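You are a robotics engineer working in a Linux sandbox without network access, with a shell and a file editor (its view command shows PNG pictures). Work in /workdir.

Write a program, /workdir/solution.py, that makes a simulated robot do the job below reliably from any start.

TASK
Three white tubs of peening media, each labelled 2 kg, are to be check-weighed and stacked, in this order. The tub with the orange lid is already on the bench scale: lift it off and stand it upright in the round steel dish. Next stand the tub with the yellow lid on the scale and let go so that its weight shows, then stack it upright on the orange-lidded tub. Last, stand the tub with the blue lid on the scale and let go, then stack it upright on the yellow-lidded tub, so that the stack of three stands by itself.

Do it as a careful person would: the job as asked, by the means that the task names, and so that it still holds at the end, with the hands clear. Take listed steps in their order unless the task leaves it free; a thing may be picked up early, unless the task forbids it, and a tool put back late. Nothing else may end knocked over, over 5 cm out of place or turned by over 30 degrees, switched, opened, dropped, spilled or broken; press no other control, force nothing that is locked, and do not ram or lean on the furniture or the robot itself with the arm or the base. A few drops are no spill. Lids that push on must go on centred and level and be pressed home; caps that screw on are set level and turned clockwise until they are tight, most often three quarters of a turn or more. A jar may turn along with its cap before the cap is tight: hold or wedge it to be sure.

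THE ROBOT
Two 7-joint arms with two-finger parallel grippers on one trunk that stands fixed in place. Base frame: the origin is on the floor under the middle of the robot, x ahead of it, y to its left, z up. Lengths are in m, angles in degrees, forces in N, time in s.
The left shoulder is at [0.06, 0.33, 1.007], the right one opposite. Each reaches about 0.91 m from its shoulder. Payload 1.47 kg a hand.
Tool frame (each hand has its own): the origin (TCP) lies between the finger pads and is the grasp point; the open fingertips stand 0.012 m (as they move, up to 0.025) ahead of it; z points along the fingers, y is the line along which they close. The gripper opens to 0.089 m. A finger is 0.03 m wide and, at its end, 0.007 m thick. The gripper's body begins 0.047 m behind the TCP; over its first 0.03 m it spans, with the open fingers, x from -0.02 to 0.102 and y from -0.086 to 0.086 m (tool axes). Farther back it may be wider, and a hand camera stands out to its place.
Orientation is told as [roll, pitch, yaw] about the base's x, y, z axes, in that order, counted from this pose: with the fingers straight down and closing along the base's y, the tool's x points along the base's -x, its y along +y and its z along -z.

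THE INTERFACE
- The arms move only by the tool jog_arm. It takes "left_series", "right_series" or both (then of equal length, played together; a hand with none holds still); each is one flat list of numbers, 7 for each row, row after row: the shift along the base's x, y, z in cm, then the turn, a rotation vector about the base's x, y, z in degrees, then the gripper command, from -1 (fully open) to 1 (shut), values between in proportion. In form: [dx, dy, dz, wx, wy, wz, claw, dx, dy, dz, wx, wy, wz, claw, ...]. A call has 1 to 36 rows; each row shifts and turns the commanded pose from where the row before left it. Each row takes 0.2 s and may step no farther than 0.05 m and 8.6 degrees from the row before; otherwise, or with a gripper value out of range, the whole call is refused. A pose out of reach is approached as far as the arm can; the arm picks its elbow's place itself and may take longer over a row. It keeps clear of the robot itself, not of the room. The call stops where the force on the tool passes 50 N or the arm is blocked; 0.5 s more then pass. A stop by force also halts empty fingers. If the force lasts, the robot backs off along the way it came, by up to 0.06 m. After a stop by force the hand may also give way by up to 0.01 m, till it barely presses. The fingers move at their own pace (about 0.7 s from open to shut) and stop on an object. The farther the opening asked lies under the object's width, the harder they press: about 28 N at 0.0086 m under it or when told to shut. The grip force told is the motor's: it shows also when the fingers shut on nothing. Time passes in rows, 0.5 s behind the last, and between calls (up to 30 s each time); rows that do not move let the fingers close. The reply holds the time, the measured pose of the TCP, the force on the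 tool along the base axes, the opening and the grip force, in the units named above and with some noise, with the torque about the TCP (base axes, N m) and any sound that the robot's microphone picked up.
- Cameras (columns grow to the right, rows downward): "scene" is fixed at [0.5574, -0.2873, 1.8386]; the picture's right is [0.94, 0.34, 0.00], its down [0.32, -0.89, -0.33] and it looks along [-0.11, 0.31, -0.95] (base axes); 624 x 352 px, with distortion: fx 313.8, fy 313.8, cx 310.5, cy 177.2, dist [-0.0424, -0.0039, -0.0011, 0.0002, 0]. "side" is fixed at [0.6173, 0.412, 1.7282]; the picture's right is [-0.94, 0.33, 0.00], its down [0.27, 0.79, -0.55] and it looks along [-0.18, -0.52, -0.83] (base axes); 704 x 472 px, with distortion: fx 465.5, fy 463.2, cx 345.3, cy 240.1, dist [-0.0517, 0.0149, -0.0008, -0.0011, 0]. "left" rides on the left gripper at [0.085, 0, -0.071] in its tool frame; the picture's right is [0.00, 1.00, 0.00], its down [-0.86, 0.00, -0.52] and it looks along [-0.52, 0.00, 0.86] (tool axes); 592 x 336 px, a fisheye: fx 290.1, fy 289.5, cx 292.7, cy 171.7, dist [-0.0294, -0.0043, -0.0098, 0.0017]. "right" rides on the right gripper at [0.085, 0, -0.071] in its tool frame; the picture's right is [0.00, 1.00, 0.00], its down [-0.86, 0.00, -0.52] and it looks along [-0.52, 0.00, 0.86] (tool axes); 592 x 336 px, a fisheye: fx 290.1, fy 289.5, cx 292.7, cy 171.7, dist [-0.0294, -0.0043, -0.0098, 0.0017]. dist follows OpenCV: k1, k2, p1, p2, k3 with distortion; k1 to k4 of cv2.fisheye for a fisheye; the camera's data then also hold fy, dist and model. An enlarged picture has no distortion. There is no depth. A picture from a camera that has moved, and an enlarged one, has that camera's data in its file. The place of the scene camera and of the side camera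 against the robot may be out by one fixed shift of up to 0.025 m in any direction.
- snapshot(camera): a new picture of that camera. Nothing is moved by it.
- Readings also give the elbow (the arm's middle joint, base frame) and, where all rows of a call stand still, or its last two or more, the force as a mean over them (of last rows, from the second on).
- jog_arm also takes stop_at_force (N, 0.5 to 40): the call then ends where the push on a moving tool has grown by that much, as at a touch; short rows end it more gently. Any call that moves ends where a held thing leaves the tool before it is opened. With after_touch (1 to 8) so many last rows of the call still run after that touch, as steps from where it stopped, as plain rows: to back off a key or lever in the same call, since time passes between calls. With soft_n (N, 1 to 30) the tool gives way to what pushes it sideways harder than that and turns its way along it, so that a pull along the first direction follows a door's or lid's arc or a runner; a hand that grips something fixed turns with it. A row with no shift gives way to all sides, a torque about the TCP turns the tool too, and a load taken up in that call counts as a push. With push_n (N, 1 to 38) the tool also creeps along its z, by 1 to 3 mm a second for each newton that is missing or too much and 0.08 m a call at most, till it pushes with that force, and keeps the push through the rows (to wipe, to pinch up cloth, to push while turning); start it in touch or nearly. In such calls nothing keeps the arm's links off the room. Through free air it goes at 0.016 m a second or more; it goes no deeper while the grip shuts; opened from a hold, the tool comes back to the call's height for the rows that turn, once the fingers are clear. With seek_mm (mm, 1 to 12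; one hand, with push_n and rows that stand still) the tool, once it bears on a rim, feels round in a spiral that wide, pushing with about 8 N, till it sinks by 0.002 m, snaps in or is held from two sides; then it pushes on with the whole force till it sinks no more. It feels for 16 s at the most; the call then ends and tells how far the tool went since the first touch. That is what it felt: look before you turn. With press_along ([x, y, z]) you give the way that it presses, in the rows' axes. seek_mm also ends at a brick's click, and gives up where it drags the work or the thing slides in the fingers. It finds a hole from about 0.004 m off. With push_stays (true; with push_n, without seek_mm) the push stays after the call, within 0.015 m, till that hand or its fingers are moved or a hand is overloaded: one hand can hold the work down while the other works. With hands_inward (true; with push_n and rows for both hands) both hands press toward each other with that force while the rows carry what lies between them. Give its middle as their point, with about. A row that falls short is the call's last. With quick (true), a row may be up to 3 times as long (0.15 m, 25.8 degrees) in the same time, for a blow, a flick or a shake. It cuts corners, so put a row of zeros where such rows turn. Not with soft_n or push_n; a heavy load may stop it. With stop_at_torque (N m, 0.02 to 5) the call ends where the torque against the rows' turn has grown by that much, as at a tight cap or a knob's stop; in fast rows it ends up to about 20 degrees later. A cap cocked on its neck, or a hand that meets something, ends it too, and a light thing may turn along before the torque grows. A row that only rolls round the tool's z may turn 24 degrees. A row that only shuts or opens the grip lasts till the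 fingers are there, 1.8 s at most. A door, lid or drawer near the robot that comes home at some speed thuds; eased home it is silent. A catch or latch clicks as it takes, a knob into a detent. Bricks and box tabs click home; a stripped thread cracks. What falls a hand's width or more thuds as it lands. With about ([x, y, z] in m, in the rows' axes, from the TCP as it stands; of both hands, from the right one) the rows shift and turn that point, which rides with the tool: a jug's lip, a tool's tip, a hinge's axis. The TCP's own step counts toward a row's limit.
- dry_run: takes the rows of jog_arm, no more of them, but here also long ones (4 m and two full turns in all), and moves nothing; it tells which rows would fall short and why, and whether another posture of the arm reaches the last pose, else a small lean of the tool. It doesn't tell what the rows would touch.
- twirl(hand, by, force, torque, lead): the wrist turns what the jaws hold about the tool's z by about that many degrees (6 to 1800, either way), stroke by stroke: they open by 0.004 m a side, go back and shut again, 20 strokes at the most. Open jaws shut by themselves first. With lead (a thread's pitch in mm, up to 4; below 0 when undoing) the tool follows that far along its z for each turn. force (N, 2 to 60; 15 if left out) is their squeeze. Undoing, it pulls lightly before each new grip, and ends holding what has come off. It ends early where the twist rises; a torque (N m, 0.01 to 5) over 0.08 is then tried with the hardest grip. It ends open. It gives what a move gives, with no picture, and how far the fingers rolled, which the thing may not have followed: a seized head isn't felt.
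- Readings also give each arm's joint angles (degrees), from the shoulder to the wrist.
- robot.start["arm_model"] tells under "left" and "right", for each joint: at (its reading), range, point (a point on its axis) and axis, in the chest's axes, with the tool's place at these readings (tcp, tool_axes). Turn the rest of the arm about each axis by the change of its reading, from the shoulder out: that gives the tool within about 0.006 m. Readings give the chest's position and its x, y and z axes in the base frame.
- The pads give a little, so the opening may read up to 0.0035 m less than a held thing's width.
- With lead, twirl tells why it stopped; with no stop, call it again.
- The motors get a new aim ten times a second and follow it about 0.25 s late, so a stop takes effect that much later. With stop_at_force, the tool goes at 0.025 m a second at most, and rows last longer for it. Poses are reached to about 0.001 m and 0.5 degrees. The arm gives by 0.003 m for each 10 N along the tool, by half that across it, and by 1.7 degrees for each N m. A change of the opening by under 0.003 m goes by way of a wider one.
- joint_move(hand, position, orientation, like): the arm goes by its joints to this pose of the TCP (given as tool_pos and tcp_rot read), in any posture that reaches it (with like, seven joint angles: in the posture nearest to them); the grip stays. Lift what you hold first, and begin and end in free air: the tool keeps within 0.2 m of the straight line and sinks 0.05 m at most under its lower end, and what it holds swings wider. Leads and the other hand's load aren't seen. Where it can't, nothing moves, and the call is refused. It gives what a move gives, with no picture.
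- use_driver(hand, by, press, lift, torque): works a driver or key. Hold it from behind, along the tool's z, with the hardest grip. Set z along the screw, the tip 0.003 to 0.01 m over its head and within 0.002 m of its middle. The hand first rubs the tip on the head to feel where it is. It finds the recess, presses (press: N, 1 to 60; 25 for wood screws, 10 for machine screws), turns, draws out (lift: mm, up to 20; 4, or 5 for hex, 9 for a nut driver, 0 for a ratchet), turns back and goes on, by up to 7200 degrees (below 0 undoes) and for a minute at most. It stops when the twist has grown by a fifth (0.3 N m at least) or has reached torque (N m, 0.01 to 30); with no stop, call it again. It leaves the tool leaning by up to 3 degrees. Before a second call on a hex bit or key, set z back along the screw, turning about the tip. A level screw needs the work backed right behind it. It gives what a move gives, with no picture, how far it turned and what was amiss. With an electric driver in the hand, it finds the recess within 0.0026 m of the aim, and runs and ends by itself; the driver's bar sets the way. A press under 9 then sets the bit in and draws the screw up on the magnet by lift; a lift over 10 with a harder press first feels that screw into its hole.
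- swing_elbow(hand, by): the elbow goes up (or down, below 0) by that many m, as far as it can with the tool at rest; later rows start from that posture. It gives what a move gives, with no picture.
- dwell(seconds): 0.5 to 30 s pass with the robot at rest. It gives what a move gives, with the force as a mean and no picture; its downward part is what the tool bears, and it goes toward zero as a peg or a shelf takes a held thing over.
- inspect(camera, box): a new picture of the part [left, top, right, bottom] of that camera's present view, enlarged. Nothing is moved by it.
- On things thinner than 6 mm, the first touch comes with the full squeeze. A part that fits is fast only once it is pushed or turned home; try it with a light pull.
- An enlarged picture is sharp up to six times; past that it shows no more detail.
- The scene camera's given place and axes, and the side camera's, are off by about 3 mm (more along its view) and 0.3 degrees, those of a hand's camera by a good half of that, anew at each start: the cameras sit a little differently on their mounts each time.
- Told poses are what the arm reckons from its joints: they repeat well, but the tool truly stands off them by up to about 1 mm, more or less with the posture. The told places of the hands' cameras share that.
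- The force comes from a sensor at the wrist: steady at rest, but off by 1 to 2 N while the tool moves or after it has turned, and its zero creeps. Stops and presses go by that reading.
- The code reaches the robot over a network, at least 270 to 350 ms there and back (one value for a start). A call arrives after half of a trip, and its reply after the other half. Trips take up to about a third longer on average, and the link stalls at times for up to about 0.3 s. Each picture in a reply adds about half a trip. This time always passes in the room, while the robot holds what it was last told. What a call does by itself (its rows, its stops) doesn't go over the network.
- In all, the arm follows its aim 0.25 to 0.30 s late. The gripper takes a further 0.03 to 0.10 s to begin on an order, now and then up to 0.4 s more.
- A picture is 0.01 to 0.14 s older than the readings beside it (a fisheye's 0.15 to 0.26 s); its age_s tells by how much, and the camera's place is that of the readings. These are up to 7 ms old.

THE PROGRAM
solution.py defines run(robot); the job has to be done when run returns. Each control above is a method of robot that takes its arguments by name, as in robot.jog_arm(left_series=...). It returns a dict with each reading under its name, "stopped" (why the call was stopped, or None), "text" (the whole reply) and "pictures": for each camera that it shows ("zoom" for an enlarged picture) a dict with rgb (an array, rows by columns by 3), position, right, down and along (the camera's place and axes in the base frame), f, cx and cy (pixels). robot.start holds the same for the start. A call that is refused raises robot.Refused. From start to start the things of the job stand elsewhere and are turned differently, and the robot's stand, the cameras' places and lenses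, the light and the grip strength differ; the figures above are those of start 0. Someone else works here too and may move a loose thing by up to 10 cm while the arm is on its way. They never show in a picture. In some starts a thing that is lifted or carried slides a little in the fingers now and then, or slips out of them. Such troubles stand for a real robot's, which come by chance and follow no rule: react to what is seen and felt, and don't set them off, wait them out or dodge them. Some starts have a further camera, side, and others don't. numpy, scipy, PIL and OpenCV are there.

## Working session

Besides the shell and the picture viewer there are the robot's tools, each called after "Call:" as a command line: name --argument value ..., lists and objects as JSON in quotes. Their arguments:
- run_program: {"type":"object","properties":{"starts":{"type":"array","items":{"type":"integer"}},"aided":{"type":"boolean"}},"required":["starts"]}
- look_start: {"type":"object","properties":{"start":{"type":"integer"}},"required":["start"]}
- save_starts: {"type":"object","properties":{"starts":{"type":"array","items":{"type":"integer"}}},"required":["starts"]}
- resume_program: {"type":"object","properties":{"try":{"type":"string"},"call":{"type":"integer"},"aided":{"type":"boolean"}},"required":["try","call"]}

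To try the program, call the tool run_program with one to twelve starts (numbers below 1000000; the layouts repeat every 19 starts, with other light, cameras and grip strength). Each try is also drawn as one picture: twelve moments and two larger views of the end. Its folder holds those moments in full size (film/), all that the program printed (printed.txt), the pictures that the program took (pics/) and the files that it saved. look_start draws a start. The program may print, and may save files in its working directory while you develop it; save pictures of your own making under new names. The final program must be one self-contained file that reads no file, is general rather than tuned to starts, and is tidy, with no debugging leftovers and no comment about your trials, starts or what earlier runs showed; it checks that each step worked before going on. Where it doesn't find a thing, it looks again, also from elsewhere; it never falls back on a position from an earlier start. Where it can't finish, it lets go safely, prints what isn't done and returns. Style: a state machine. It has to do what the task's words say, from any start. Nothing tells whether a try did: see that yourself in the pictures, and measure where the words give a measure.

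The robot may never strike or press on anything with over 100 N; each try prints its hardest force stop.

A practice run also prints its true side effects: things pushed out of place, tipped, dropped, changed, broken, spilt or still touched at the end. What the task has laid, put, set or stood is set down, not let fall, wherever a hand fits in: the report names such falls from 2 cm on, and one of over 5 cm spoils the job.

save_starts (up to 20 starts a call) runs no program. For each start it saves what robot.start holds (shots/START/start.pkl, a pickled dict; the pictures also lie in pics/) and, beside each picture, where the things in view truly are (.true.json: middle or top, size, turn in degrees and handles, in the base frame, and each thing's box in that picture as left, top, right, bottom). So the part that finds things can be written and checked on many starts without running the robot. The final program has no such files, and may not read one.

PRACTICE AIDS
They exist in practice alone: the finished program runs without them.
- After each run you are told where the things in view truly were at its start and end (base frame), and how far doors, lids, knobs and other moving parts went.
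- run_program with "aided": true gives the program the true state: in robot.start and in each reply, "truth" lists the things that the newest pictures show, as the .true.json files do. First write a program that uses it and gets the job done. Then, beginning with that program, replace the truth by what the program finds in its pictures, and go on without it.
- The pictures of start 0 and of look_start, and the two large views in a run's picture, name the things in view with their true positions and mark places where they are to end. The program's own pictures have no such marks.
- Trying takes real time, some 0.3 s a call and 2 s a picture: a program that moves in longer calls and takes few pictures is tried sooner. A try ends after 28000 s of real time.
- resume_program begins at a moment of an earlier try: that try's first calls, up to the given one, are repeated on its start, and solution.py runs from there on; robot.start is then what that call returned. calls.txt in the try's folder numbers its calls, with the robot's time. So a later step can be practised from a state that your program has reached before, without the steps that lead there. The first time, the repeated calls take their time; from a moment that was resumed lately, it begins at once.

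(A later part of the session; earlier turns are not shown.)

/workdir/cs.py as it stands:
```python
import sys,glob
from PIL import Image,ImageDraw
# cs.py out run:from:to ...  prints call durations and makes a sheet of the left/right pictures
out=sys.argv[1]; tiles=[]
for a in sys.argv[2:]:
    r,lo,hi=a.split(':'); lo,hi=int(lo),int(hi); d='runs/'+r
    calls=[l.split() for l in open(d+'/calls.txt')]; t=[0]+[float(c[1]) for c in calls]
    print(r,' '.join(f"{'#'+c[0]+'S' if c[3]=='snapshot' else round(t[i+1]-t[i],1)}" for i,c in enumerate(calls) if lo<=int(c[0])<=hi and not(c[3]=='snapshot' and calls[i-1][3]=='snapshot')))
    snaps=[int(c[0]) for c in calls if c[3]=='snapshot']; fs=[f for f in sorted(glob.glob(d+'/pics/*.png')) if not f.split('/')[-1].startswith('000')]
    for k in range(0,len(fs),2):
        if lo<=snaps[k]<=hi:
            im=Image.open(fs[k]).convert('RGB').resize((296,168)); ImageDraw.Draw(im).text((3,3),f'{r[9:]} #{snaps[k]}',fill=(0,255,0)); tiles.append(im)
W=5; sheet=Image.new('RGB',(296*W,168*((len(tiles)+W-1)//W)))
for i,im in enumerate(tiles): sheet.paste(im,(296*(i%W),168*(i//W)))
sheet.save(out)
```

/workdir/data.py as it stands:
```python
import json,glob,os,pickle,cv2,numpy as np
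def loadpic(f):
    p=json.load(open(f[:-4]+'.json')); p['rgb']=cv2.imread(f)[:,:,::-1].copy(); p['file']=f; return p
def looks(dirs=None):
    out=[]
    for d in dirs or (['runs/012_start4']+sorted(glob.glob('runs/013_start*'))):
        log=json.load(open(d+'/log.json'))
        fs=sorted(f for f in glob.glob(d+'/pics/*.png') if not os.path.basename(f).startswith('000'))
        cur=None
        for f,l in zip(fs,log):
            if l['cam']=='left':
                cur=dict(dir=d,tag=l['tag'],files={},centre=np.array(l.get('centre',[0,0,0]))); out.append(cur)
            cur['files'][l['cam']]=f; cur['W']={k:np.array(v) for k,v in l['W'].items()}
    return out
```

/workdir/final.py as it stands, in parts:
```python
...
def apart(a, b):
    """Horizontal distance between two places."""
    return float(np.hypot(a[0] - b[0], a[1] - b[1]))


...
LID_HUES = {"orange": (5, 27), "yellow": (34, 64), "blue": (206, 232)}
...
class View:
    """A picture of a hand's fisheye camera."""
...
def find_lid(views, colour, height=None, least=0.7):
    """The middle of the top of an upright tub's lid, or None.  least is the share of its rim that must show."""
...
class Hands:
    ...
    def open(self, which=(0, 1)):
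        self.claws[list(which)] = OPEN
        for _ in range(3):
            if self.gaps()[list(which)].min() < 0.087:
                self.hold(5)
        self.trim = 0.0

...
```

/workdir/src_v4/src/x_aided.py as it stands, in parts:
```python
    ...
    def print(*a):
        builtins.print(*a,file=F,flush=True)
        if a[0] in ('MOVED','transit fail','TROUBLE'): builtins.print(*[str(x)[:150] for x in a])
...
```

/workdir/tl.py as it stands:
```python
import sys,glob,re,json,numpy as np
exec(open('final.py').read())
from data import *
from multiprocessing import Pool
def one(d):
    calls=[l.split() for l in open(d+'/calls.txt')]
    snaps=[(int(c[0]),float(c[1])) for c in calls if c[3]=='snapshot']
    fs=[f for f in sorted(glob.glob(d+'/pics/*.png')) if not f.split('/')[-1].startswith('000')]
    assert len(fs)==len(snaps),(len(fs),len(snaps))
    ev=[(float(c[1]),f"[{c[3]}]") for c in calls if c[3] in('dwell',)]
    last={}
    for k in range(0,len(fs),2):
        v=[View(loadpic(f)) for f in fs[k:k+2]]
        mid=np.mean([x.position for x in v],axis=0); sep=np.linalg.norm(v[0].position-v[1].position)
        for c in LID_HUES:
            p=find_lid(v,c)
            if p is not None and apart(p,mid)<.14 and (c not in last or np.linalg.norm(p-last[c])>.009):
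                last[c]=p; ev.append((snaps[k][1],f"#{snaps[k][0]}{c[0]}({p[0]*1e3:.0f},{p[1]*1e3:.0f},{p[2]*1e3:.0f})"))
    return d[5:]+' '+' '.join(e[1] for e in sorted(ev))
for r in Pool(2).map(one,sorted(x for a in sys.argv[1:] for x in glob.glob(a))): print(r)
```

View /workdir/pics/s57.png

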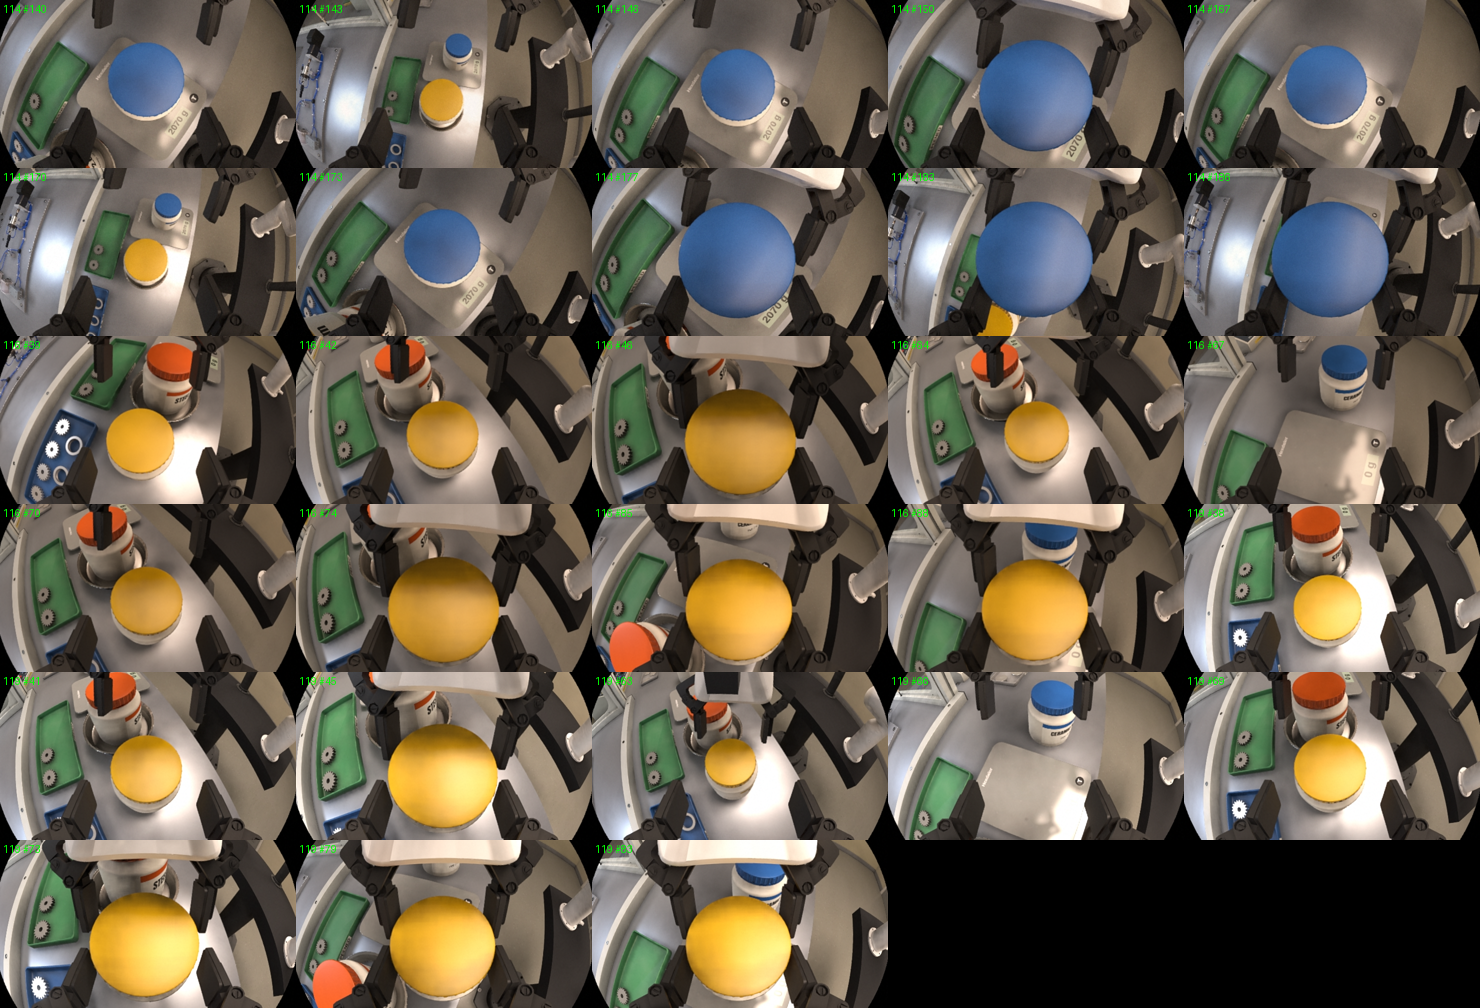

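Call:
run_program --starts '[125,126,127,128,129,130,131,132,133,134,135,136]' --aided false

```text
start 125: the program ran to its end; ended at 338 s after 162 calls; force stops 0; side effects: none; picture: runs/058_start125/film.png
truly, at the start (base frame, m): coarse steel shot tub middle [0.58, -0.12, 0.928], turned -90.0 degrees; steel parts dish middle [0.6, 0.06, 0.871], turned -90.0 degrees; fine steel shot tub middle [0.6, 0.2, 0.91], turned -90.0 degrees; bench scale middle [0.58, -0.12, 0.859], turned -90.0 degrees; ceramic bead tub middle [0.59, -0.28, 0.91], turned -90.0 degrees
truly, at the end (base frame, m): coarse steel shot tub middle [0.599, 0.057, 0.924], turned -41.0 degrees; steel parts dish middle [0.6, 0.06, 0.871], turned -90.0 degrees; fine steel shot tub middle [0.598, 0.057, 1.044], turned -40.0 degrees; bench scale middle [0.58, -0.12, 0.859], turned -90.0 degrees; ceramic bead tub middle [0.598, 0.056, 1.164], turned -120.0 degrees; bench scale tare button middle [0.494, -0.175, 0.869], slid to -0.0 (shut 0.0, open 0.002)
truly, parts that move: bench scale tare button slides from 0 (shut) to 2 (open) mm: -0 at the start, -0 to -0 on the way, -0 at the end; start button slides from 0 (shut) to 4 (open) mm: -0 at the start, -0 to -0 on the way, -0 at the end; stop button slides from 0 (shut) to 4 (open) mm: -0 at the start, -0 to -0 on the way, -0 at the end
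Done: the tubs are weighed and stand stacked in the dish.

start 126: the program ran to its end; ended at 415 s after 202 calls; force stops 0; side effects: none; picture: runs/058_start126/film.png
truly, at the start (base frame, m): coarse steel shot tub middle [0.53, -0.12, 0.928], turned -90.0 degrees; steel parts dish middle [0.55, 0.06, 0.871], turned -90.0 degrees; fine steel shot tub middle [0.55, 0.2, 0.91], turned -90.0 degrees; bench scale middle [0.53, -0.12, 0.859], turned -90.0 degrees; ceramic bead tub middle [0.54, -0.28, 0.91], turned -90.0 degrees; bench scale tare button middle [0.444, -0.175, 0.869], slid to -0.0 (shut 0.0, open 0.002)
truly, at the end (base frame, m): coarse steel shot tub middle [0.547, 0.059, 0.924], turned -85.0 degrees; steel parts dish middle [0.55, 0.06, 0.871], turned -90.0 degrees; fine steel shot tub middle [0.547, 0.059, 1.044], turned -82.0 degrees; bench scale middle [0.53, -0.12, 0.859], turned -90.0 degrees; ceramic bead tub middle [0.545, 0.059, 1.164], turned -111.0 degrees; bench scale tare button middle [0.444, -0.175, 0.869], slid to -0.0 (shut 0.0, open 0.002)
truly, parts that move: bench scale tare button slides from 0 (shut) to 2 (open) mm: -0 at the start, -0 to -0 on the way, -0 at the end; start button slides from 0 (shut) to 4 (open) mm: -0 at the start, -0 to -0 on the way, -0 at the end; stop button slides from 0 (shut) to 4 (open) mm: -0 at the start, -0 to -0 on the way, -0 at the end
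Done: the tubs are weighed and stand stacked in the dish.

start 127: the program ran to its end; ended at 381 s after 183 calls; force stops 0; side effects: none; picture: runs/058_start127/film.png
truly, at the start (base frame, m): coarse steel shot tub middle [0.53, -0.07, 0.928], turned -90.0 degrees; steel parts dish middle [0.55, 0.11, 0.871], turned -90.0 degrees; fine steel shot tub middle [0.55, 0.25, 0.91], turned -90.0 degrees; bench scale middle [0.53, -0.07, 0.859], turned -90.0 degrees; ceramic bead tub middle [0.54, -0.23, 0.91], turned -90.0 degrees; bench scale tare button middle [0.444, -0.125, 0.869], slid to -0.0 (shut 0.0, open 0.002)
truly, at the end (base frame, m): coarse steel shot tub middle [0.551, 0.113, 0.924], turned -53.0 degrees; steel parts dish middle [0.55, 0.11, 0.871], turned -89.0 degrees; fine steel shot tub middle [0.551, 0.114, 1.044], turned -39.0 degrees; bench scale middle [0.53, -0.07, 0.859], turned -90.0 degrees; ceramic bead tub middle [0.55, 0.115, 1.164], turned -100.0 degrees; bench scale tare button middle [0.444, -0.125, 0.869], slid to -0.0 (shut 0.0, open 0.002)
truly, parts that move: bench scale tare button slides from 0 (shut) to 2 (open) mm: -0 at the start, -0 to -0 on the way, -0 at the end; stop button slides from 0 (shut) to 4 (open) mm: -0 at the start, -0 to -0 on the way, -0 at the end; start button slides from 0 (shut) to 4 (open) mm: -0 at the start, -0 to -0 on the way, -0 at the end
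Done: the tubs are weighed and stand stacked in the dish.

start 128: the program ran to its end; ended at 331 s after 158 calls; force stops 0; side effects: none; picture: runs/058_start128/film.png
truly, at the start (base frame, m): coarse steel shot tub middle [0.63, -0.07, 0.928], turned -90.0 degrees; steel parts dish middle [0.65, 0.11, 0.871], turned -90.0 degrees; fine steel shot tub middle [0.65, 0.25, 0.91], turned -90.0 degrees; bench scale middle [0.63, -0.07, 0.859], turned -90.0 degrees; ceramic bead tub middle [0.64, -0.23, 0.91], turned -90.0 degrees; bench scale tare button middle [0.544, -0.125, 0.869], slid to -0.0 (shut 0.0, open 0.002)
truly, at the end (base frame, m): coarse steel shot tub middle [0.648, 0.11, 0.924], turned -90.0 degrees; steel parts dish middle [0.65, 0.11, 0.871], turned -90.0 degrees; fine steel shot tub middle [0.648, 0.111, 1.044], turned -45.0 degrees; bench scale middle [0.63, -0.07, 0.859], turned -90.0 degrees; ceramic bead tub middle [0.647, 0.112, 1.164], turned -100.0 degrees; bench scale tare button middle [0.544, -0.125, 0.869], slid to -0.0 (shut 0.0, open 0.002)
truly, parts that move: bench scale tare button slides from 0 (shut) to 2 (open) mm: -0 at the start, -0 to -0 on the way, -0 at the end; start button slides from 0 (shut) to 4 (open) mm: -0 at the start, -0 to -0 on the way, -0 at the end; stop button slides from 0 (shut) to 4 (open) mm: -0 at the start, -0 to -0 on the way, -0 at the end
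Done: the tubs are weighed and stand stacked in the dish.

start 129: the program ran to its end; ended at 371 s after 179 calls; force stops 0; side effects: none; picture: runs/058_start129/film.png
truly, at the start (base frame, m): coarse steel shot tub middle [0.58, -0.07, 0.928], turned -90.0 degrees; steel parts dish middle [0.6, 0.11, 0.871], turned -90.0 degrees; fine steel shot tub middle [0.6, 0.25, 0.91], turned -90.0 degrees; bench scale middle [0.58, -0.07, 0.859], turned -90.0 degrees; ceramic bead tub middle [0.59, -0.23, 0.91], turned -90.0 degrees; bench scale tare button middle [0.494, -0.125, 0.869], slid to -0.0 (shut 0.0, open 0.002)
truly, at the end (base frame, m): coarse steel shot tub middle [0.599, 0.11, 0.924], turned -79.0 degrees; steel parts dish middle [0.6, 0.11, 0.871], turned -90.0 degrees; fine steel shot tub middle [0.599, 0.11, 1.044], turned -35.0 degrees; bench scale middle [0.58, -0.07, 0.859], turned -90.0 degrees; ceramic bead tub middle [0.598, 0.11, 1.164], turned -100.0 degrees; bench scale tare button middle [0.494, -0.125, 0.869], slid to -0.0 (shut 0.0, open 0.002)
truly, parts that move: bench scale tare button slides from 0 (shut) to 2 (open) mm: -0 at the start, -0 to -0 on the way, -0 at the end; stop button slides from 0 (shut) to 4 (open) mm: -0 at the start, -0 to -0 on the way, -0 at the end; start button slides from 0 (shut) to 4 (open) mm: -0 at the start, -0 to -0 on the way, -0 at the end
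Done: the tubs are weighed and stand stacked in the dish.

start 130: the program ran to its end; ended at 479 s after 228 calls; force stops 0; side effects: none; picture: runs/058_start130/film.png
truly, at the start (base frame, m): coarse steel shot tub middle [0.63, -0.07, 0.928], turned -90.0 degrees; steel parts dish middle [0.65, 0.11, 0.871], turned -90.0 degrees; fine steel shot tub middle [0.65, 0.25, 0.91], turned -90.0 degrees; bench scale middle [0.63, -0.07, 0.859], turned -90.0 degrees; ceramic bead tub middle [0.64, -0.23, 0.91], turned -90.0 degrees; bench scale tare button middle [0.544, -0.125, 0.869], slid to -0.0 (shut 0.0, open 0.002)
truly, at the end (base frame, m): coarse steel shot tub middle [0.649, 0.111, 0.924], turned -90.0 degrees; steel parts dish middle [0.65, 0.11, 0.871], turned -90.0 degrees; fine steel shot tub middle [0.649, 0.111, 1.044], turned -92.0 degrees; bench scale middle [0.63, -0.07, 0.859], turned -90.0 degrees; ceramic bead tub middle [0.648, 0.112, 1.164], turned -108.0 degrees; bench scale tare button middle [0.544, -0.125, 0.869], slid to -0.0 (shut 0.0, open 0.002)
truly, parts that move: bench scale tare button slides from 0 (shut) to 2 (open) mm: -0 at the start, -0 to -0 on the way, -0 at the end; start button slides from 0 (shut) to 4 (open) mm: -0 at the start, -0 to -0 on the way, -0 at the end; stop button slides from 0 (shut) to 4 (open) mm: -0 at the start, -0 to -0 on the way, -0 at the end
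Done: the tubs are weighed and stand stacked in the dish.

start 131: the program ran to its end; ended at 370 s after 175 calls; force stops 0; side effects: none; picture: runs/058_start131/film.png
truly, at the start (base frame, m): coarse steel shot tub middle [0.58, -0.07, 0.928], turned -90.0 degrees; steel parts dish middle [0.6, 0.11, 0.871], turned -90.0 degrees; fine steel shot tub middle [0.6, 0.25, 0.91], turned -90.0 degrees; bench scale middle [0.58, -0.07, 0.859], turned -90.0 degrees; ceramic bead tub middle [0.59, -0.23, 0.91], turned -90.0 degrees; bench scale tare button middle [0.494, -0.125, 0.869], slid to -0.0 (shut 0.0, open 0.002)
truly, at the end (base frame, m): coarse steel shot tub middle [0.6, 0.11, 0.924], turned -80.0 degrees; steel parts dish middle [0.6, 0.11, 0.871], turned -90.0 degrees; fine steel shot tub middle [0.598, 0.11, 1.044], turned -91.0 degrees; bench scale middle [0.58, -0.07, 0.859], turned -90.0 degrees; ceramic bead tub middle [0.598, 0.108, 1.164], turned -115.0 degrees; bench scale tare button middle [0.494, -0.125, 0.869], slid to -0.0 (shut 0.0, open 0.002)
truly, parts that move: bench scale tare button slides from 0 (shut) to 2 (open) mm: -0 at the start, -0 to -0 on the way, -0 at the end; stop button slides from 0 (shut) to 4 (open) mm: -0 at the start, -0 to -0 on the way, -0 at the end; start button slides from 0 (shut) to 4 (open) mm: -0 at the start, -0 to -0 on the way, -0 at the end
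Done: the tubs are weighed and stand stacked in the dish.

start 132: the program ran to its end; ended at 329 s after 158 calls; force stops 0; side effects: none; picture: runs/058_start132/film.png
truly, at the start (base frame, m): coarse steel shot tub middle [0.58, -0.07, 0.928], turned -90.0 degrees; steel parts dish middle [0.6, 0.11, 0.871], turned -90.0 degrees; fine steel shot tub middle [0.6, 0.25, 0.91], turned -90.0 degrees; bench scale middle [0.58, -0.07, 0.859], turned -90.0 degrees; ceramic bead tub middle [0.59, -0.23, 0.91], turned -90.0 degrees; bench scale tare button middle [0.494, -0.125, 0.869], slid to -0.0 (shut 0.0, open 0.002)
truly, at the end (base frame, m): coarse steel shot tub middle [0.598, 0.111, 0.924], turned -80.0 degrees; steel parts dish middle [0.6, 0.11, 0.871], turned -90.0 degrees; fine steel shot tub middle [0.597, 0.11, 1.044], turned -35.0 degrees; bench scale middle [0.58, -0.07, 0.859], turned -90.0 degrees; ceramic bead tub middle [0.598, 0.112, 1.164], turned -110.0 degrees; bench scale tare button middle [0.494, -0.125, 0.869], slid to -0.0 (shut 0.0, open 0.002)
truly, parts that move: bench scale tare button slides from 0 (shut) to 2 (open) mm: -0 at the start, -0 to -0 on the way, -0 at the end; start button slides from 0 (shut) to 4 (open) mm: -0 at the start, -0 to -0 on the way, -0 at the end; main switch turns from 0 (shut) to 90 (open) degrees: 90 at the start, 90 to 90 on the way, 90 at the end; stop button slides from 0 (shut) to 4 (open) mm: -0 at the start, -0 to -0 on the way, -0 at the end
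Done: the tubs are weighed and stand stacked in the dish.

start 133: the program ran to its end; ended at 320 s after 153 calls; force stops 0; side effects: none; picture: runs/058_start133/film.png
truly, at the start (base frame, m): coarse steel shot tub middle [0.63, -0.12, 0.928], turned -90.0 degrees; steel parts dish middle [0.65, 0.06, 0.871], turned -90.0 degrees; fine steel shot tub middle [0.65, 0.2, 0.91], turned -90.0 degrees; bench scale middle [0.63, -0.12, 0.859], turned -90.0 degrees; ceramic bead tub middle [0.64, -0.28, 0.91], turned -90.0 degrees; bench scale tare button middle [0.544, -0.175, 0.869], slid to -0.0 (shut 0.0, open 0.002)
truly, at the end (base frame, m): coarse steel shot tub middle [0.647, 0.06, 0.924], turned -51.0 degrees; steel parts dish middle [0.65, 0.06, 0.871], turned -90.0 degrees; fine steel shot tub middle [0.647, 0.059, 1.044], turned -55.0 degrees; bench scale middle [0.63, -0.12, 0.859], turned -90.0 degrees; ceramic bead tub middle [0.647, 0.06, 1.164], turned -100.0 degrees; bench scale tare button middle [0.544, -0.175, 0.869], slid to -0.0 (shut 0.0, open 0.002)
truly, parts that move: bench scale tare button slides from 0 (shut) to 2 (open) mm: -0 at the start, -0 to -0 on the way, -0 at the end; start button slides from 0 (shut) to 4 (open) mm: -0 at the start, -0 to -0 on the way, -0 at the end; stop button slides from 0 (shut) to 4 (open) mm: -0 at the start, -0 to -0 on the way, -0 at the end
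Done: the tubs are weighed and stand stacked in the dish.

start 134: the program ran to its end; ended at 344 s after 162 calls; force stops 0; side effects: none; picture: runs/058_start134/film.png
truly, at the start (base frame, m): coarse steel shot tub middle [0.58, -0.12, 0.928], turned -90.0 degrees; steel parts dish middle [0.6, 0.06, 0.871], turned -90.0 degrees; fine steel shot tub middle [0.6, 0.2, 0.91], turned -90.0 degrees; bench scale middle [0.58, -0.12, 0.859], turned -90.0 degrees; ceramic bead tub middle [0.59, -0.28, 0.91], turned -90.0 degrees; bench scale tare button middle [0.494, -0.175, 0.869], slid to -0.0 (shut 0.0, open 0.002)
truly, at the end (base frame, m): coarse steel shot tub middle [0.599, 0.06, 0.924], turned -40.0 degrees; steel parts dish middle [0.6, 0.06, 0.871], turned -90.0 degrees; fine steel shot tub middle [0.599, 0.059, 1.044], turned -40.0 degrees; bench scale middle [0.58, -0.12, 0.859], turned -90.0 degrees; ceramic bead tub middle [0.598, 0.06, 1.164], turned -125.0 degrees; bench scale tare button middle [0.494, -0.175, 0.869], slid to -0.0 (shut 0.0, open 0.002)
truly, parts that move: bench scale tare button slides from 0 (shut) to 2 (open) mm: -0 at the start, -0 to -0 on the way, -0 at the end; stop button slides from 0 (shut) to 4 (open) mm: -0 at the start, -0 to -0 on the way, -0 at the end; start button slides from 0 (shut) to 4 (open) mm: -0 at the start, -0 to -0 on the way, -0 at the end
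Done: the tubs are weighed and stand stacked in the dish.

start 135: the program ran to its end; ended at 340 s after 156 calls; force stops 0; side effects: none; picture: runs/058_start135/film.png
truly, at the start (base frame, m): coarse steel shot tub middle [0.53, -0.12, 0.928], turned -90.0 degrees; steel parts dish middle [0.55, 0.06, 0.871], turned -90.0 degrees; fine steel shot tub middle [0.55, 0.2, 0.91], turned -90.0 degrees; bench scale middle [0.53, -0.12, 0.859], turned -90.0 degrees; ceramic bead tub middle [0.54, -0.28, 0.91], turned -90.0 degrees
truly, at the end (base frame, m): coarse steel shot tub middle [0.547, 0.06, 0.924], turned -85.0 degrees; steel parts dish middle [0.55, 0.06, 0.871], turned -90.0 degrees; fine steel shot tub middle [0.547, 0.06, 1.044], turned -44.0 degrees; bench scale middle [0.53, -0.12, 0.859], turned -90.0 degrees; ceramic bead tub middle [0.546, 0.061, 1.164], turned -110.0 degrees; bench scale tare button middle [0.444, -0.175, 0.869], slid to -0.0 (shut 0.0, open 0.002)
truly, parts that move: bench scale tare button slides from 0 (shut) to 2 (open) mm: -0 at the start, -0 to -0 on the way, -0 at the end; start button slides from 0 (shut) to 4 (open) mm: -0 at the start, -0 to -0 on the way, -0 at the end; main switch turns from 0 (shut) to 90 (open) degrees: 90 at the start, 90 to 90 on the way, 90 at the end; stop button slides from 0 (shut) to 4 (open) mm: -0 at the start, -0 to -0 on the way, -0 at the end
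Done: the tubs are weighed and stand stacked in the dish.

start 136: the program ran to its end; ended at 359 s after 164 calls; force stops 0; side effects: none; picture: runs/058_start136/film.png
truly, at the start (base frame, m): coarse steel shot tub middle [0.53, -0.07, 0.928], turned -90.0 degrees; steel parts dish middle [0.55, 0.11, 0.871], turned -90.0 degrees; fine steel shot tub middle [0.55, 0.25, 0.91], turned -90.0 degrees; bench scale middle [0.53, -0.07, 0.859], turned -90.0 degrees; ceramic bead tub middle [0.54, -0.23, 0.91], turned -90.0 degrees; bench scale tare button middle [0.444, -0.125, 0.869], slid to -0.0 (shut 0.0, open 0.002)
truly, at the end (base frame, m): coarse steel shot tub middle [0.549, 0.109, 0.924], turned -75.0 degrees; steel parts dish middle [0.55, 0.11, 0.871], turned -90.0 degrees; fine steel shot tub middle [0.55, 0.109, 1.044], turned -40.0 degrees; bench scale middle [0.53, -0.07, 0.859], turned -90.0 degrees; ceramic bead tub middle [0.55, 0.11, 1.164], turned -110.0 degrees; bench scale tare button middle [0.444, -0.125, 0.869], slid to -0.0 (shut 0.0, open 0.002)
truly, parts that move: bench scale tare button slides from 0 (shut) to 2 (open) mm: -0 at the start, -0 to -0 on the way, -0 at the end; start button slides from 0 (shut) to 4 (open) mm: -0 at the start, -0 to -0 on the way, -0 at the end; stop button slides from 0 (shut) to 4 (open) mm: -0 at the start, -0 to -0 on the way, -0 at the end; main switch turns from 0 (shut) to 90 (open) degrees: 90 at the start, 90 to 90 on the way, 90 at the end
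Done: the tubs are weighed and stand stacked in the dish.
```

```bash
cd /workdir && OMP_NUM_THREADS=1 python3 tl.py 'runs/058*' | sed 's/^058_start//'
```

```text
125 #9o(581,-120,992) #21o(589,-60,1040) #24o(600,60,1039) #33o(600,57,988) #39y(601,198,974) #54y(502,-37,1020) #57y(580,-135,1019) [dwell] #67y(579,-135,992) #86y(586,-73,1127) #89y(601,56,1127) #98y(600,55,1107) #104b(592,-280,972) #116b(593,-279,1021) #121b(581,-134,1019) [dwell] #131b(580,-135,990) #147b(588,-71,1255) #150b(602,55,1256) #158b(601,55,1226)
126 #3o(530,-122,985) #21o(536,-60,1036) #25o(549,62,1033) #35o(547,59,984) #41y(550,200,970) #55y(571,231,970) #72y(449,-39,1014) #76y(528,-136,1010) [dwell] #87y(529,-134,988) #102y(536,-70,1132) #106y(549,60,1129) #115y(547,59,1103) #121b(540,-280,969) #157b(538,-279,1013) #160b(528,-133,1014) [dwell] #170b(528,-134,987) #186b(534,-69,1250) #189b(548,61,1251) #198b(547,60,1222)
127 #3o(531,-70,990) #21o(537,-9,1042) #29o(540,108,988) #29y(550,252,972) #41o(550,111,1042) #49o(551,113,987) #70y(452,13,1014) #74y(528,-83,1013) [dwell] #85y(528,-83,991) #100y(535,-16,1133) #103y(550,115,1133) #112y(551,115,1107) #118b(540,-230,972) #133b(541,-229,1019) #138b(528,-82,1013) [dwell] #148b(528,-82,990) #165b(537,-17,1250) #169b(553,114,1251) #179b(551,116,1222)
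128 #15o(629,-70,989) #27o(635,-10,1036) #30o(647,110,1036) #38o(648,110,985) #44y(649,250,971) #57y(549,12,1018) #60y(626,-85,1017) [dwell] #70y(626,-86,989) #85y(632,-20,1134) #88y(646,110,1134) #97y(647,111,1105) #103b(639,-230,970) #115b(639,-231,1016) #118b(627,-85,1017) [dwell] #127b(627,-85,988) #143b(633,-19,1254) #146b(646,111,1253) #154b(648,112,1223)
129 #3o(579,-71,985) #22o(585,-7,1033) #25o(597,113,1033) #34o(597,111,984) #40y(599,250,970) #53y(498,12,1007) #57y(575,-87,1008) [dwell] #68y(577,-85,988) #83y(583,-19,1132) #87y(598,113,1129) #97y(597,111,1104) #106b(589,-230,969) #119b(587,-228,1009) #124b(571,-122,985) #136b(574,-85,1016) [dwell] #147b(576,-84,987) #163b(582,-20,1251) #166b(597,111,1251) #175b(597,111,1223)
130 #12o(631,-67,984) #31o(637,-6,1033) #34o(650,114,1033) #43o(650,114,983) #49y(651,251,968) #75y(639,244,966) #96y(551,12,1010) #99y(628,-85,1009) [dwell] #110y(630,-83,986) #125y(637,-17,1129) #128y(650,114,1129) #138y(649,113,1102) #144b(640,-228,967) #159b(641,-229,1016) #162b(628,-83,1016) [dwell] #172b(628,-82,985) #194b(610,-71,982) #211b(627,-9,1245) #215b(653,117,1244) #224b(650,112,1221)
131 #3o(581,-71,991) #21o(584,-10,1042) #24o(597,110,1043) #33o(598,110,990) #39y(599,251,976) #47y(570,305,975) #65y(499,13,1023) #68y(577,-84,1022) [dwell] #79y(579,-85,994) #94y(585,-19,1137) #97y(598,111,1134) #107y(598,112,1110) #113b(591,-230,974) #127b(590,-230,1019) #130b(576,-86,1021) [dwell] #141b(578,-85,993) #159b(585,-23,1258) #162b(598,108,1258) #171b(598,109,1229)
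132 #3o(582,-72,985) #21o(587,-11,1034) #24o(600,108,1035) #33o(599,110,985) #39y(601,249,970) #52y(502,11,1017) #56y(579,-86,1016) [dwell] #67y(578,-86,988) #82y(586,-21,1132) #85y(600,110,1130) #95y(598,109,1104) #101b(590,-230,970) #114b(591,-230,1015) #117b(579,-85,1016) [dwell] #127b(579,-84,988) #143b(587,-19,1253) #146b(600,111,1254) #154b(600,113,1225)
133 #9o(630,-119,988) #21o(636,-58,1035) #24o(648,61,1035) #32o(647,61,984) #38y(650,201,969) #51y(550,-37,1016) #54y(629,-133,1016) [dwell] #63y(628,-133,988) #79y(636,-67,1131) #82y(649,62,1132) #90y(648,61,1103) #96b(640,-278,969) #109b(641,-278,1016) #112b(628,-133,1016) [dwell] #121b(627,-134,988) #137b(609,-69,1251) #140b(650,61,1250) #149b(647,61,1222)
134 #9o(580,-119,989) #21o(587,-59,1037) #24o(599,62,1037) #32o(599,61,986) #38y(601,200,971) #51y(501,-37,1017) #55y(580,-133,1016) [dwell] #65y(579,-133,989) #81y(586,-70,1132) #84y(600,60,1132) #93y(600,59,1104) #102b(591,-279,970) #114b(591,-278,1015) #117b(579,-132,1016) [dwell] #128b(579,-132,988) #146b(587,-67,1253) #149b(601,61,1253) #158b(600,61,1223)
135 #3o(530,-121,984) #21o(537,-60,1034) #24o(548,60,1034) #32o(547,60,984) #38y(550,201,970) #51y(449,-38,1012) #54y(529,-133,1012) [dwell] #64y(529,-133,988) #79y(535,-69,1131) #82y(547,60,1131) #91y(547,61,1103) #97b(540,-279,969) #110b(540,-279,1007) #113b(527,-133,1006) [dwell] #123b(528,-133,987) #140b(536,-64,1241) #143b(550,68,1239) #152b(547,63,1222)
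136 #3o(530,-72,988) #21o(535,-11,1041) #24o(548,108,1040) #33o(549,108,987) #42y(550,249,973) #59y(450,10,1016) #62y(528,-86,1015) [dwell] #72y(529,-84,991) #87y(535,-20,1132) #90y(548,109,1131) #99y(549,109,1106) #105b(541,-232,971) #117b(541,-232,1019) #120b(527,-86,1019) [dwell] #129b(527,-84,989) #147b(535,-19,1256) #150b(550,108,1257) #160b(549,108,1224)
```

```bash
cd /workdir && python3 cs.py pics/s58.png 058_start126:44:58 058_start126:124:145 058_start127:21:41 058_start129:108:130 058_start130:52:80 058_start130:178:200 058_start131:42:47 | cut -c1-300
```

```text
058_start126 #44S 2.4 5.3 #48S 2.5 2.7 2.1 2.0 3.6 #55S 6.0 #58S
058_start126 #124S 2.2 5.3 #128S 2.7 2.7 1.7 3.1 2.1 1.7 1.7 3.6 2.1 2.9 3.7 #141S 3.7 #144S
058_start127 #21S 2.8 1.9 2.7 2.4 1.9 3.7 #29S 5.2 #32S 2.3 5.3 #36S 2.6 2.7 2.7 #41S
058_start129 2.8 #109S 2.2 5.3 #113S 2.4 2.7 2.5 1.6 #119S 3.0 2.4 3.6 #124S 3.3 #127S 2.2 5.3
058_start130 #52S 2.3 5.1 #56S 2.5 2.6 2.3 2.0 2.6 3.0 1.2 1.1 2.0 2.1 2.0 2.1 2.1 2.1 2.1 3.2 1.7 #75S 9.2 #78S 8.0
058_start130 #178S 2.3 4.9 #182S 2.3 2.1 2.1 2.5 2.7 2.1 1.5 2.7 2.5 3.4 #194S 5.3 #197S 7.6 #200S
058_start131 #42S 2.4 3.2 3.3 #47S
```

View /workdir/pics/s58.png

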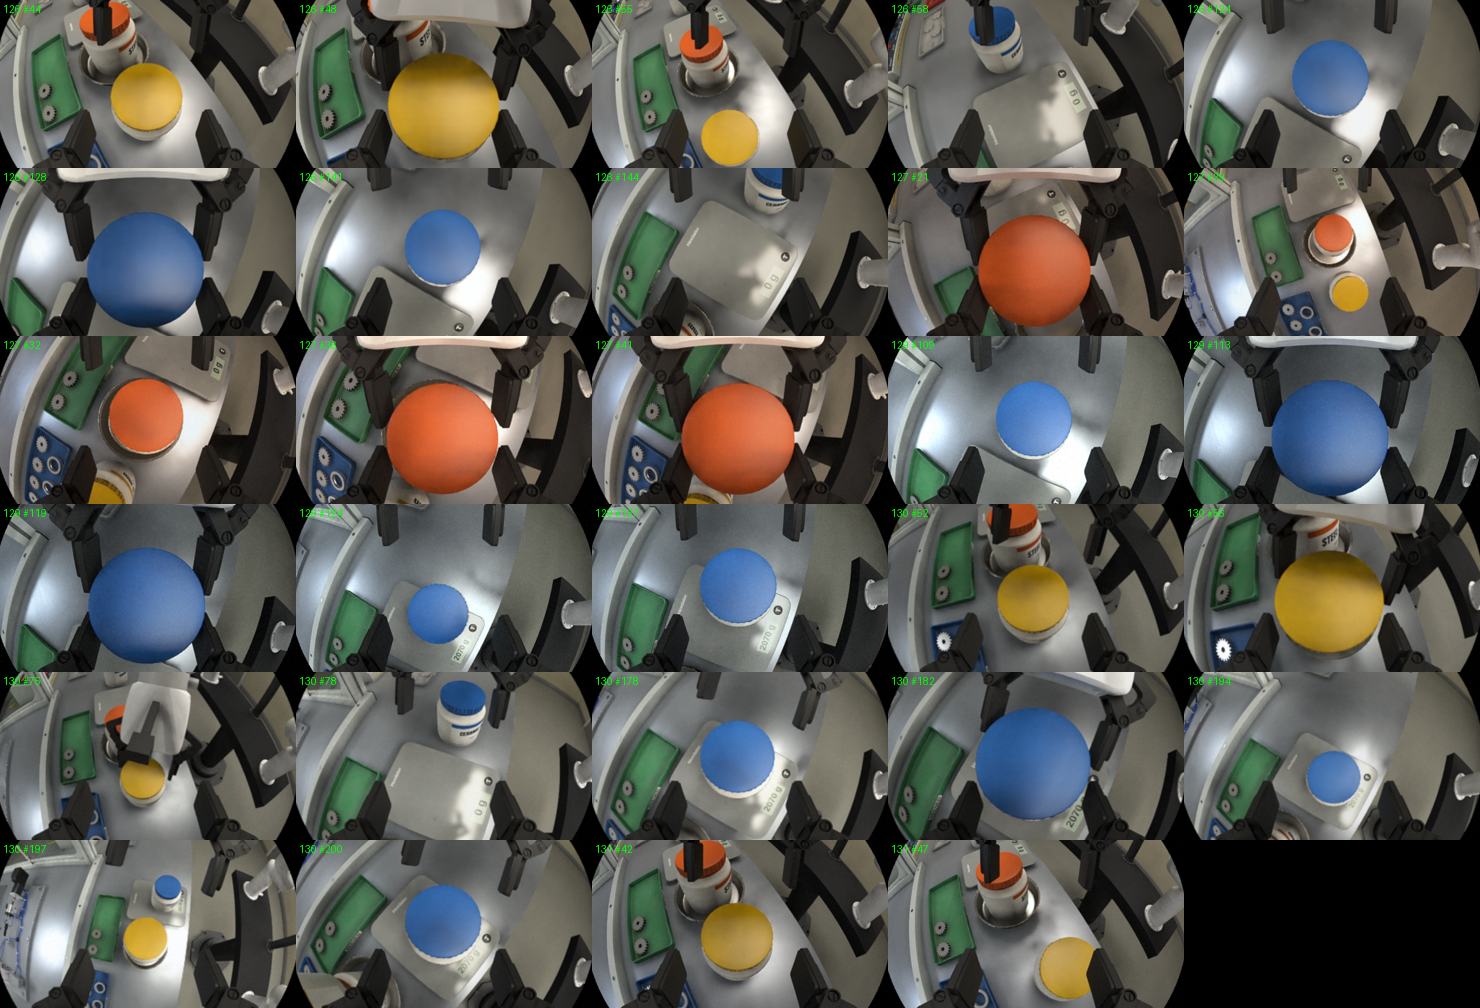

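```bash
cd /workdir && cat > q14.py <<'EOF'
import sys,glob,json,numpy as np
exec(open('final.py').read())
from data import *
from multiprocessing import Pool
def one(d):
    calls=[l.split() for l in open(d+'/calls.txt')]; t=[0]+[float(c[1]) for c in calls]
    dur={int(c[0]):t[i+1]-t[i] for i,c in enumerate(calls)}; kind={int(c[0]):c[3] for c in calls}
    snaps=[n for n in kind if kind[n]=='snapshot']
    fs=[f for f in sorted(glob.glob(d+'/pics/*.png')) if not f.split('/')[-1].startswith('000')]
    S=[]
    for k in range(0,len(fs),2):
        v=[View(loadpic(f)) for f in fs[k:k+2]]; mid=np.mean([x.position for x in v],axis=0)
        L={c:find_lid(v,c) for c in LID_HUES}; L={c:p for c,p in L.items() if p is not None}
        c=min(L,key=lambda c:np.linalg.norm(L[c]-mid),default=None)
        S.append((snaps[k],c,None if c is None else L[c],min(x.position[2] for x in v),mid))
    ev=[]; grips=0
    for a,b in zip(S,S[1:]):
        held=lambda s: s[2] is not None and s[3]-s[2][2]<0.122 and apart(s[4],s[2])<0.05
        if held(a) and not held(b):
            grips+=1; over=None if b[2] is None else b[3]-b[2][2]-0.151
            if over is None or over>0.018: ev.append(f"#{b[0]} {a[1]} hands {None if over is None else round(over*100)} cm above at release")
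        if not held(a) and not held(b) and b[0]-a[0]==5 and dur[a[0]+2]<2.7 and dur[a[0]+3]<4.7 and 2.5<dur[a[0]+4]<4: ev.append(f"#{b[0]} descent cut short, tub off by {apart(a[2],b[2])*100:.0f} cm")
    return f"{d[5:]} grips {grips} {ev}"
for r in Pool(2).map(one,sorted(x for a in sys.argv[1:] for x in glob.glob(a))): print(r)
EOF
OMP_NUM_THREADS=1 python3 q14.py 'runs/057*' 'runs/058*'; md5sum solution.py fallback_v5.py runs/058_start136/solution.py runs/057_start113/solution.py; grep -n 'open(\|truth\|print(' solution.py
```

```text
057_start113 grips 5 ['#47 descent cut short, tub off by 10 cm']
057_start114 grips 6 []
057_start115 grips 5 []
057_start116 grips 6 []
057_start117 grips 5 ['#47 descent cut short, tub off by 7 cm']
057_start118 grips 5 []
057_start119 grips 6 []
057_start120 grips 5 []
057_start121 grips 5 []
057_start122 grips 5 ['#50 descent cut short, tub off by 8 cm']
057_start123 grips 5 []
057_start124 grips 5 []
058_start125 grips 5 []
058_start126 grips 7 ['#55 yellow hands 5 cm above at release']
058_start127 grips 6 ['#29 orange hands 9 cm above at release']
058_start128 grips 5 []
058_start129 grips 6 ['#124 blue hands 4 cm above at release']
058_start130 grips 7 ['#78 yellow hands 2 cm above at release', '#194 blue hands 7 cm above at release']
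058_start131 grips 5 ['#47 descent cut short, tub off by 6 cm']
058_start132 grips 5 []
058_start133 grips 5 []
058_start134 grips 5 []
058_start135 grips 5 []
058_start136 grips 5 []
6aff15b45687b64e53ebc7259771415f  solution.py
6aff15b45687b64e53ebc7259771415f  fallback_v5.py
6aff15b45687b64e53ebc7259771415f  runs/058_start136/solution.py
6aff15b45687b64e53ebc7259771415f  runs/057_start113/solution.py
744:    def open(self, which=(0, 1)):
766:        self.open([i])
958:            print("Done: the tubs are weighed and stand stacked in the dish.")
963:            print(f"Stopped: {reason}. Not done: {'; '.join(left)}.")
1004:        self.hands.open()
1033:        hands.open()
1178:            hands.open()
1259:        self.hands.open()
```

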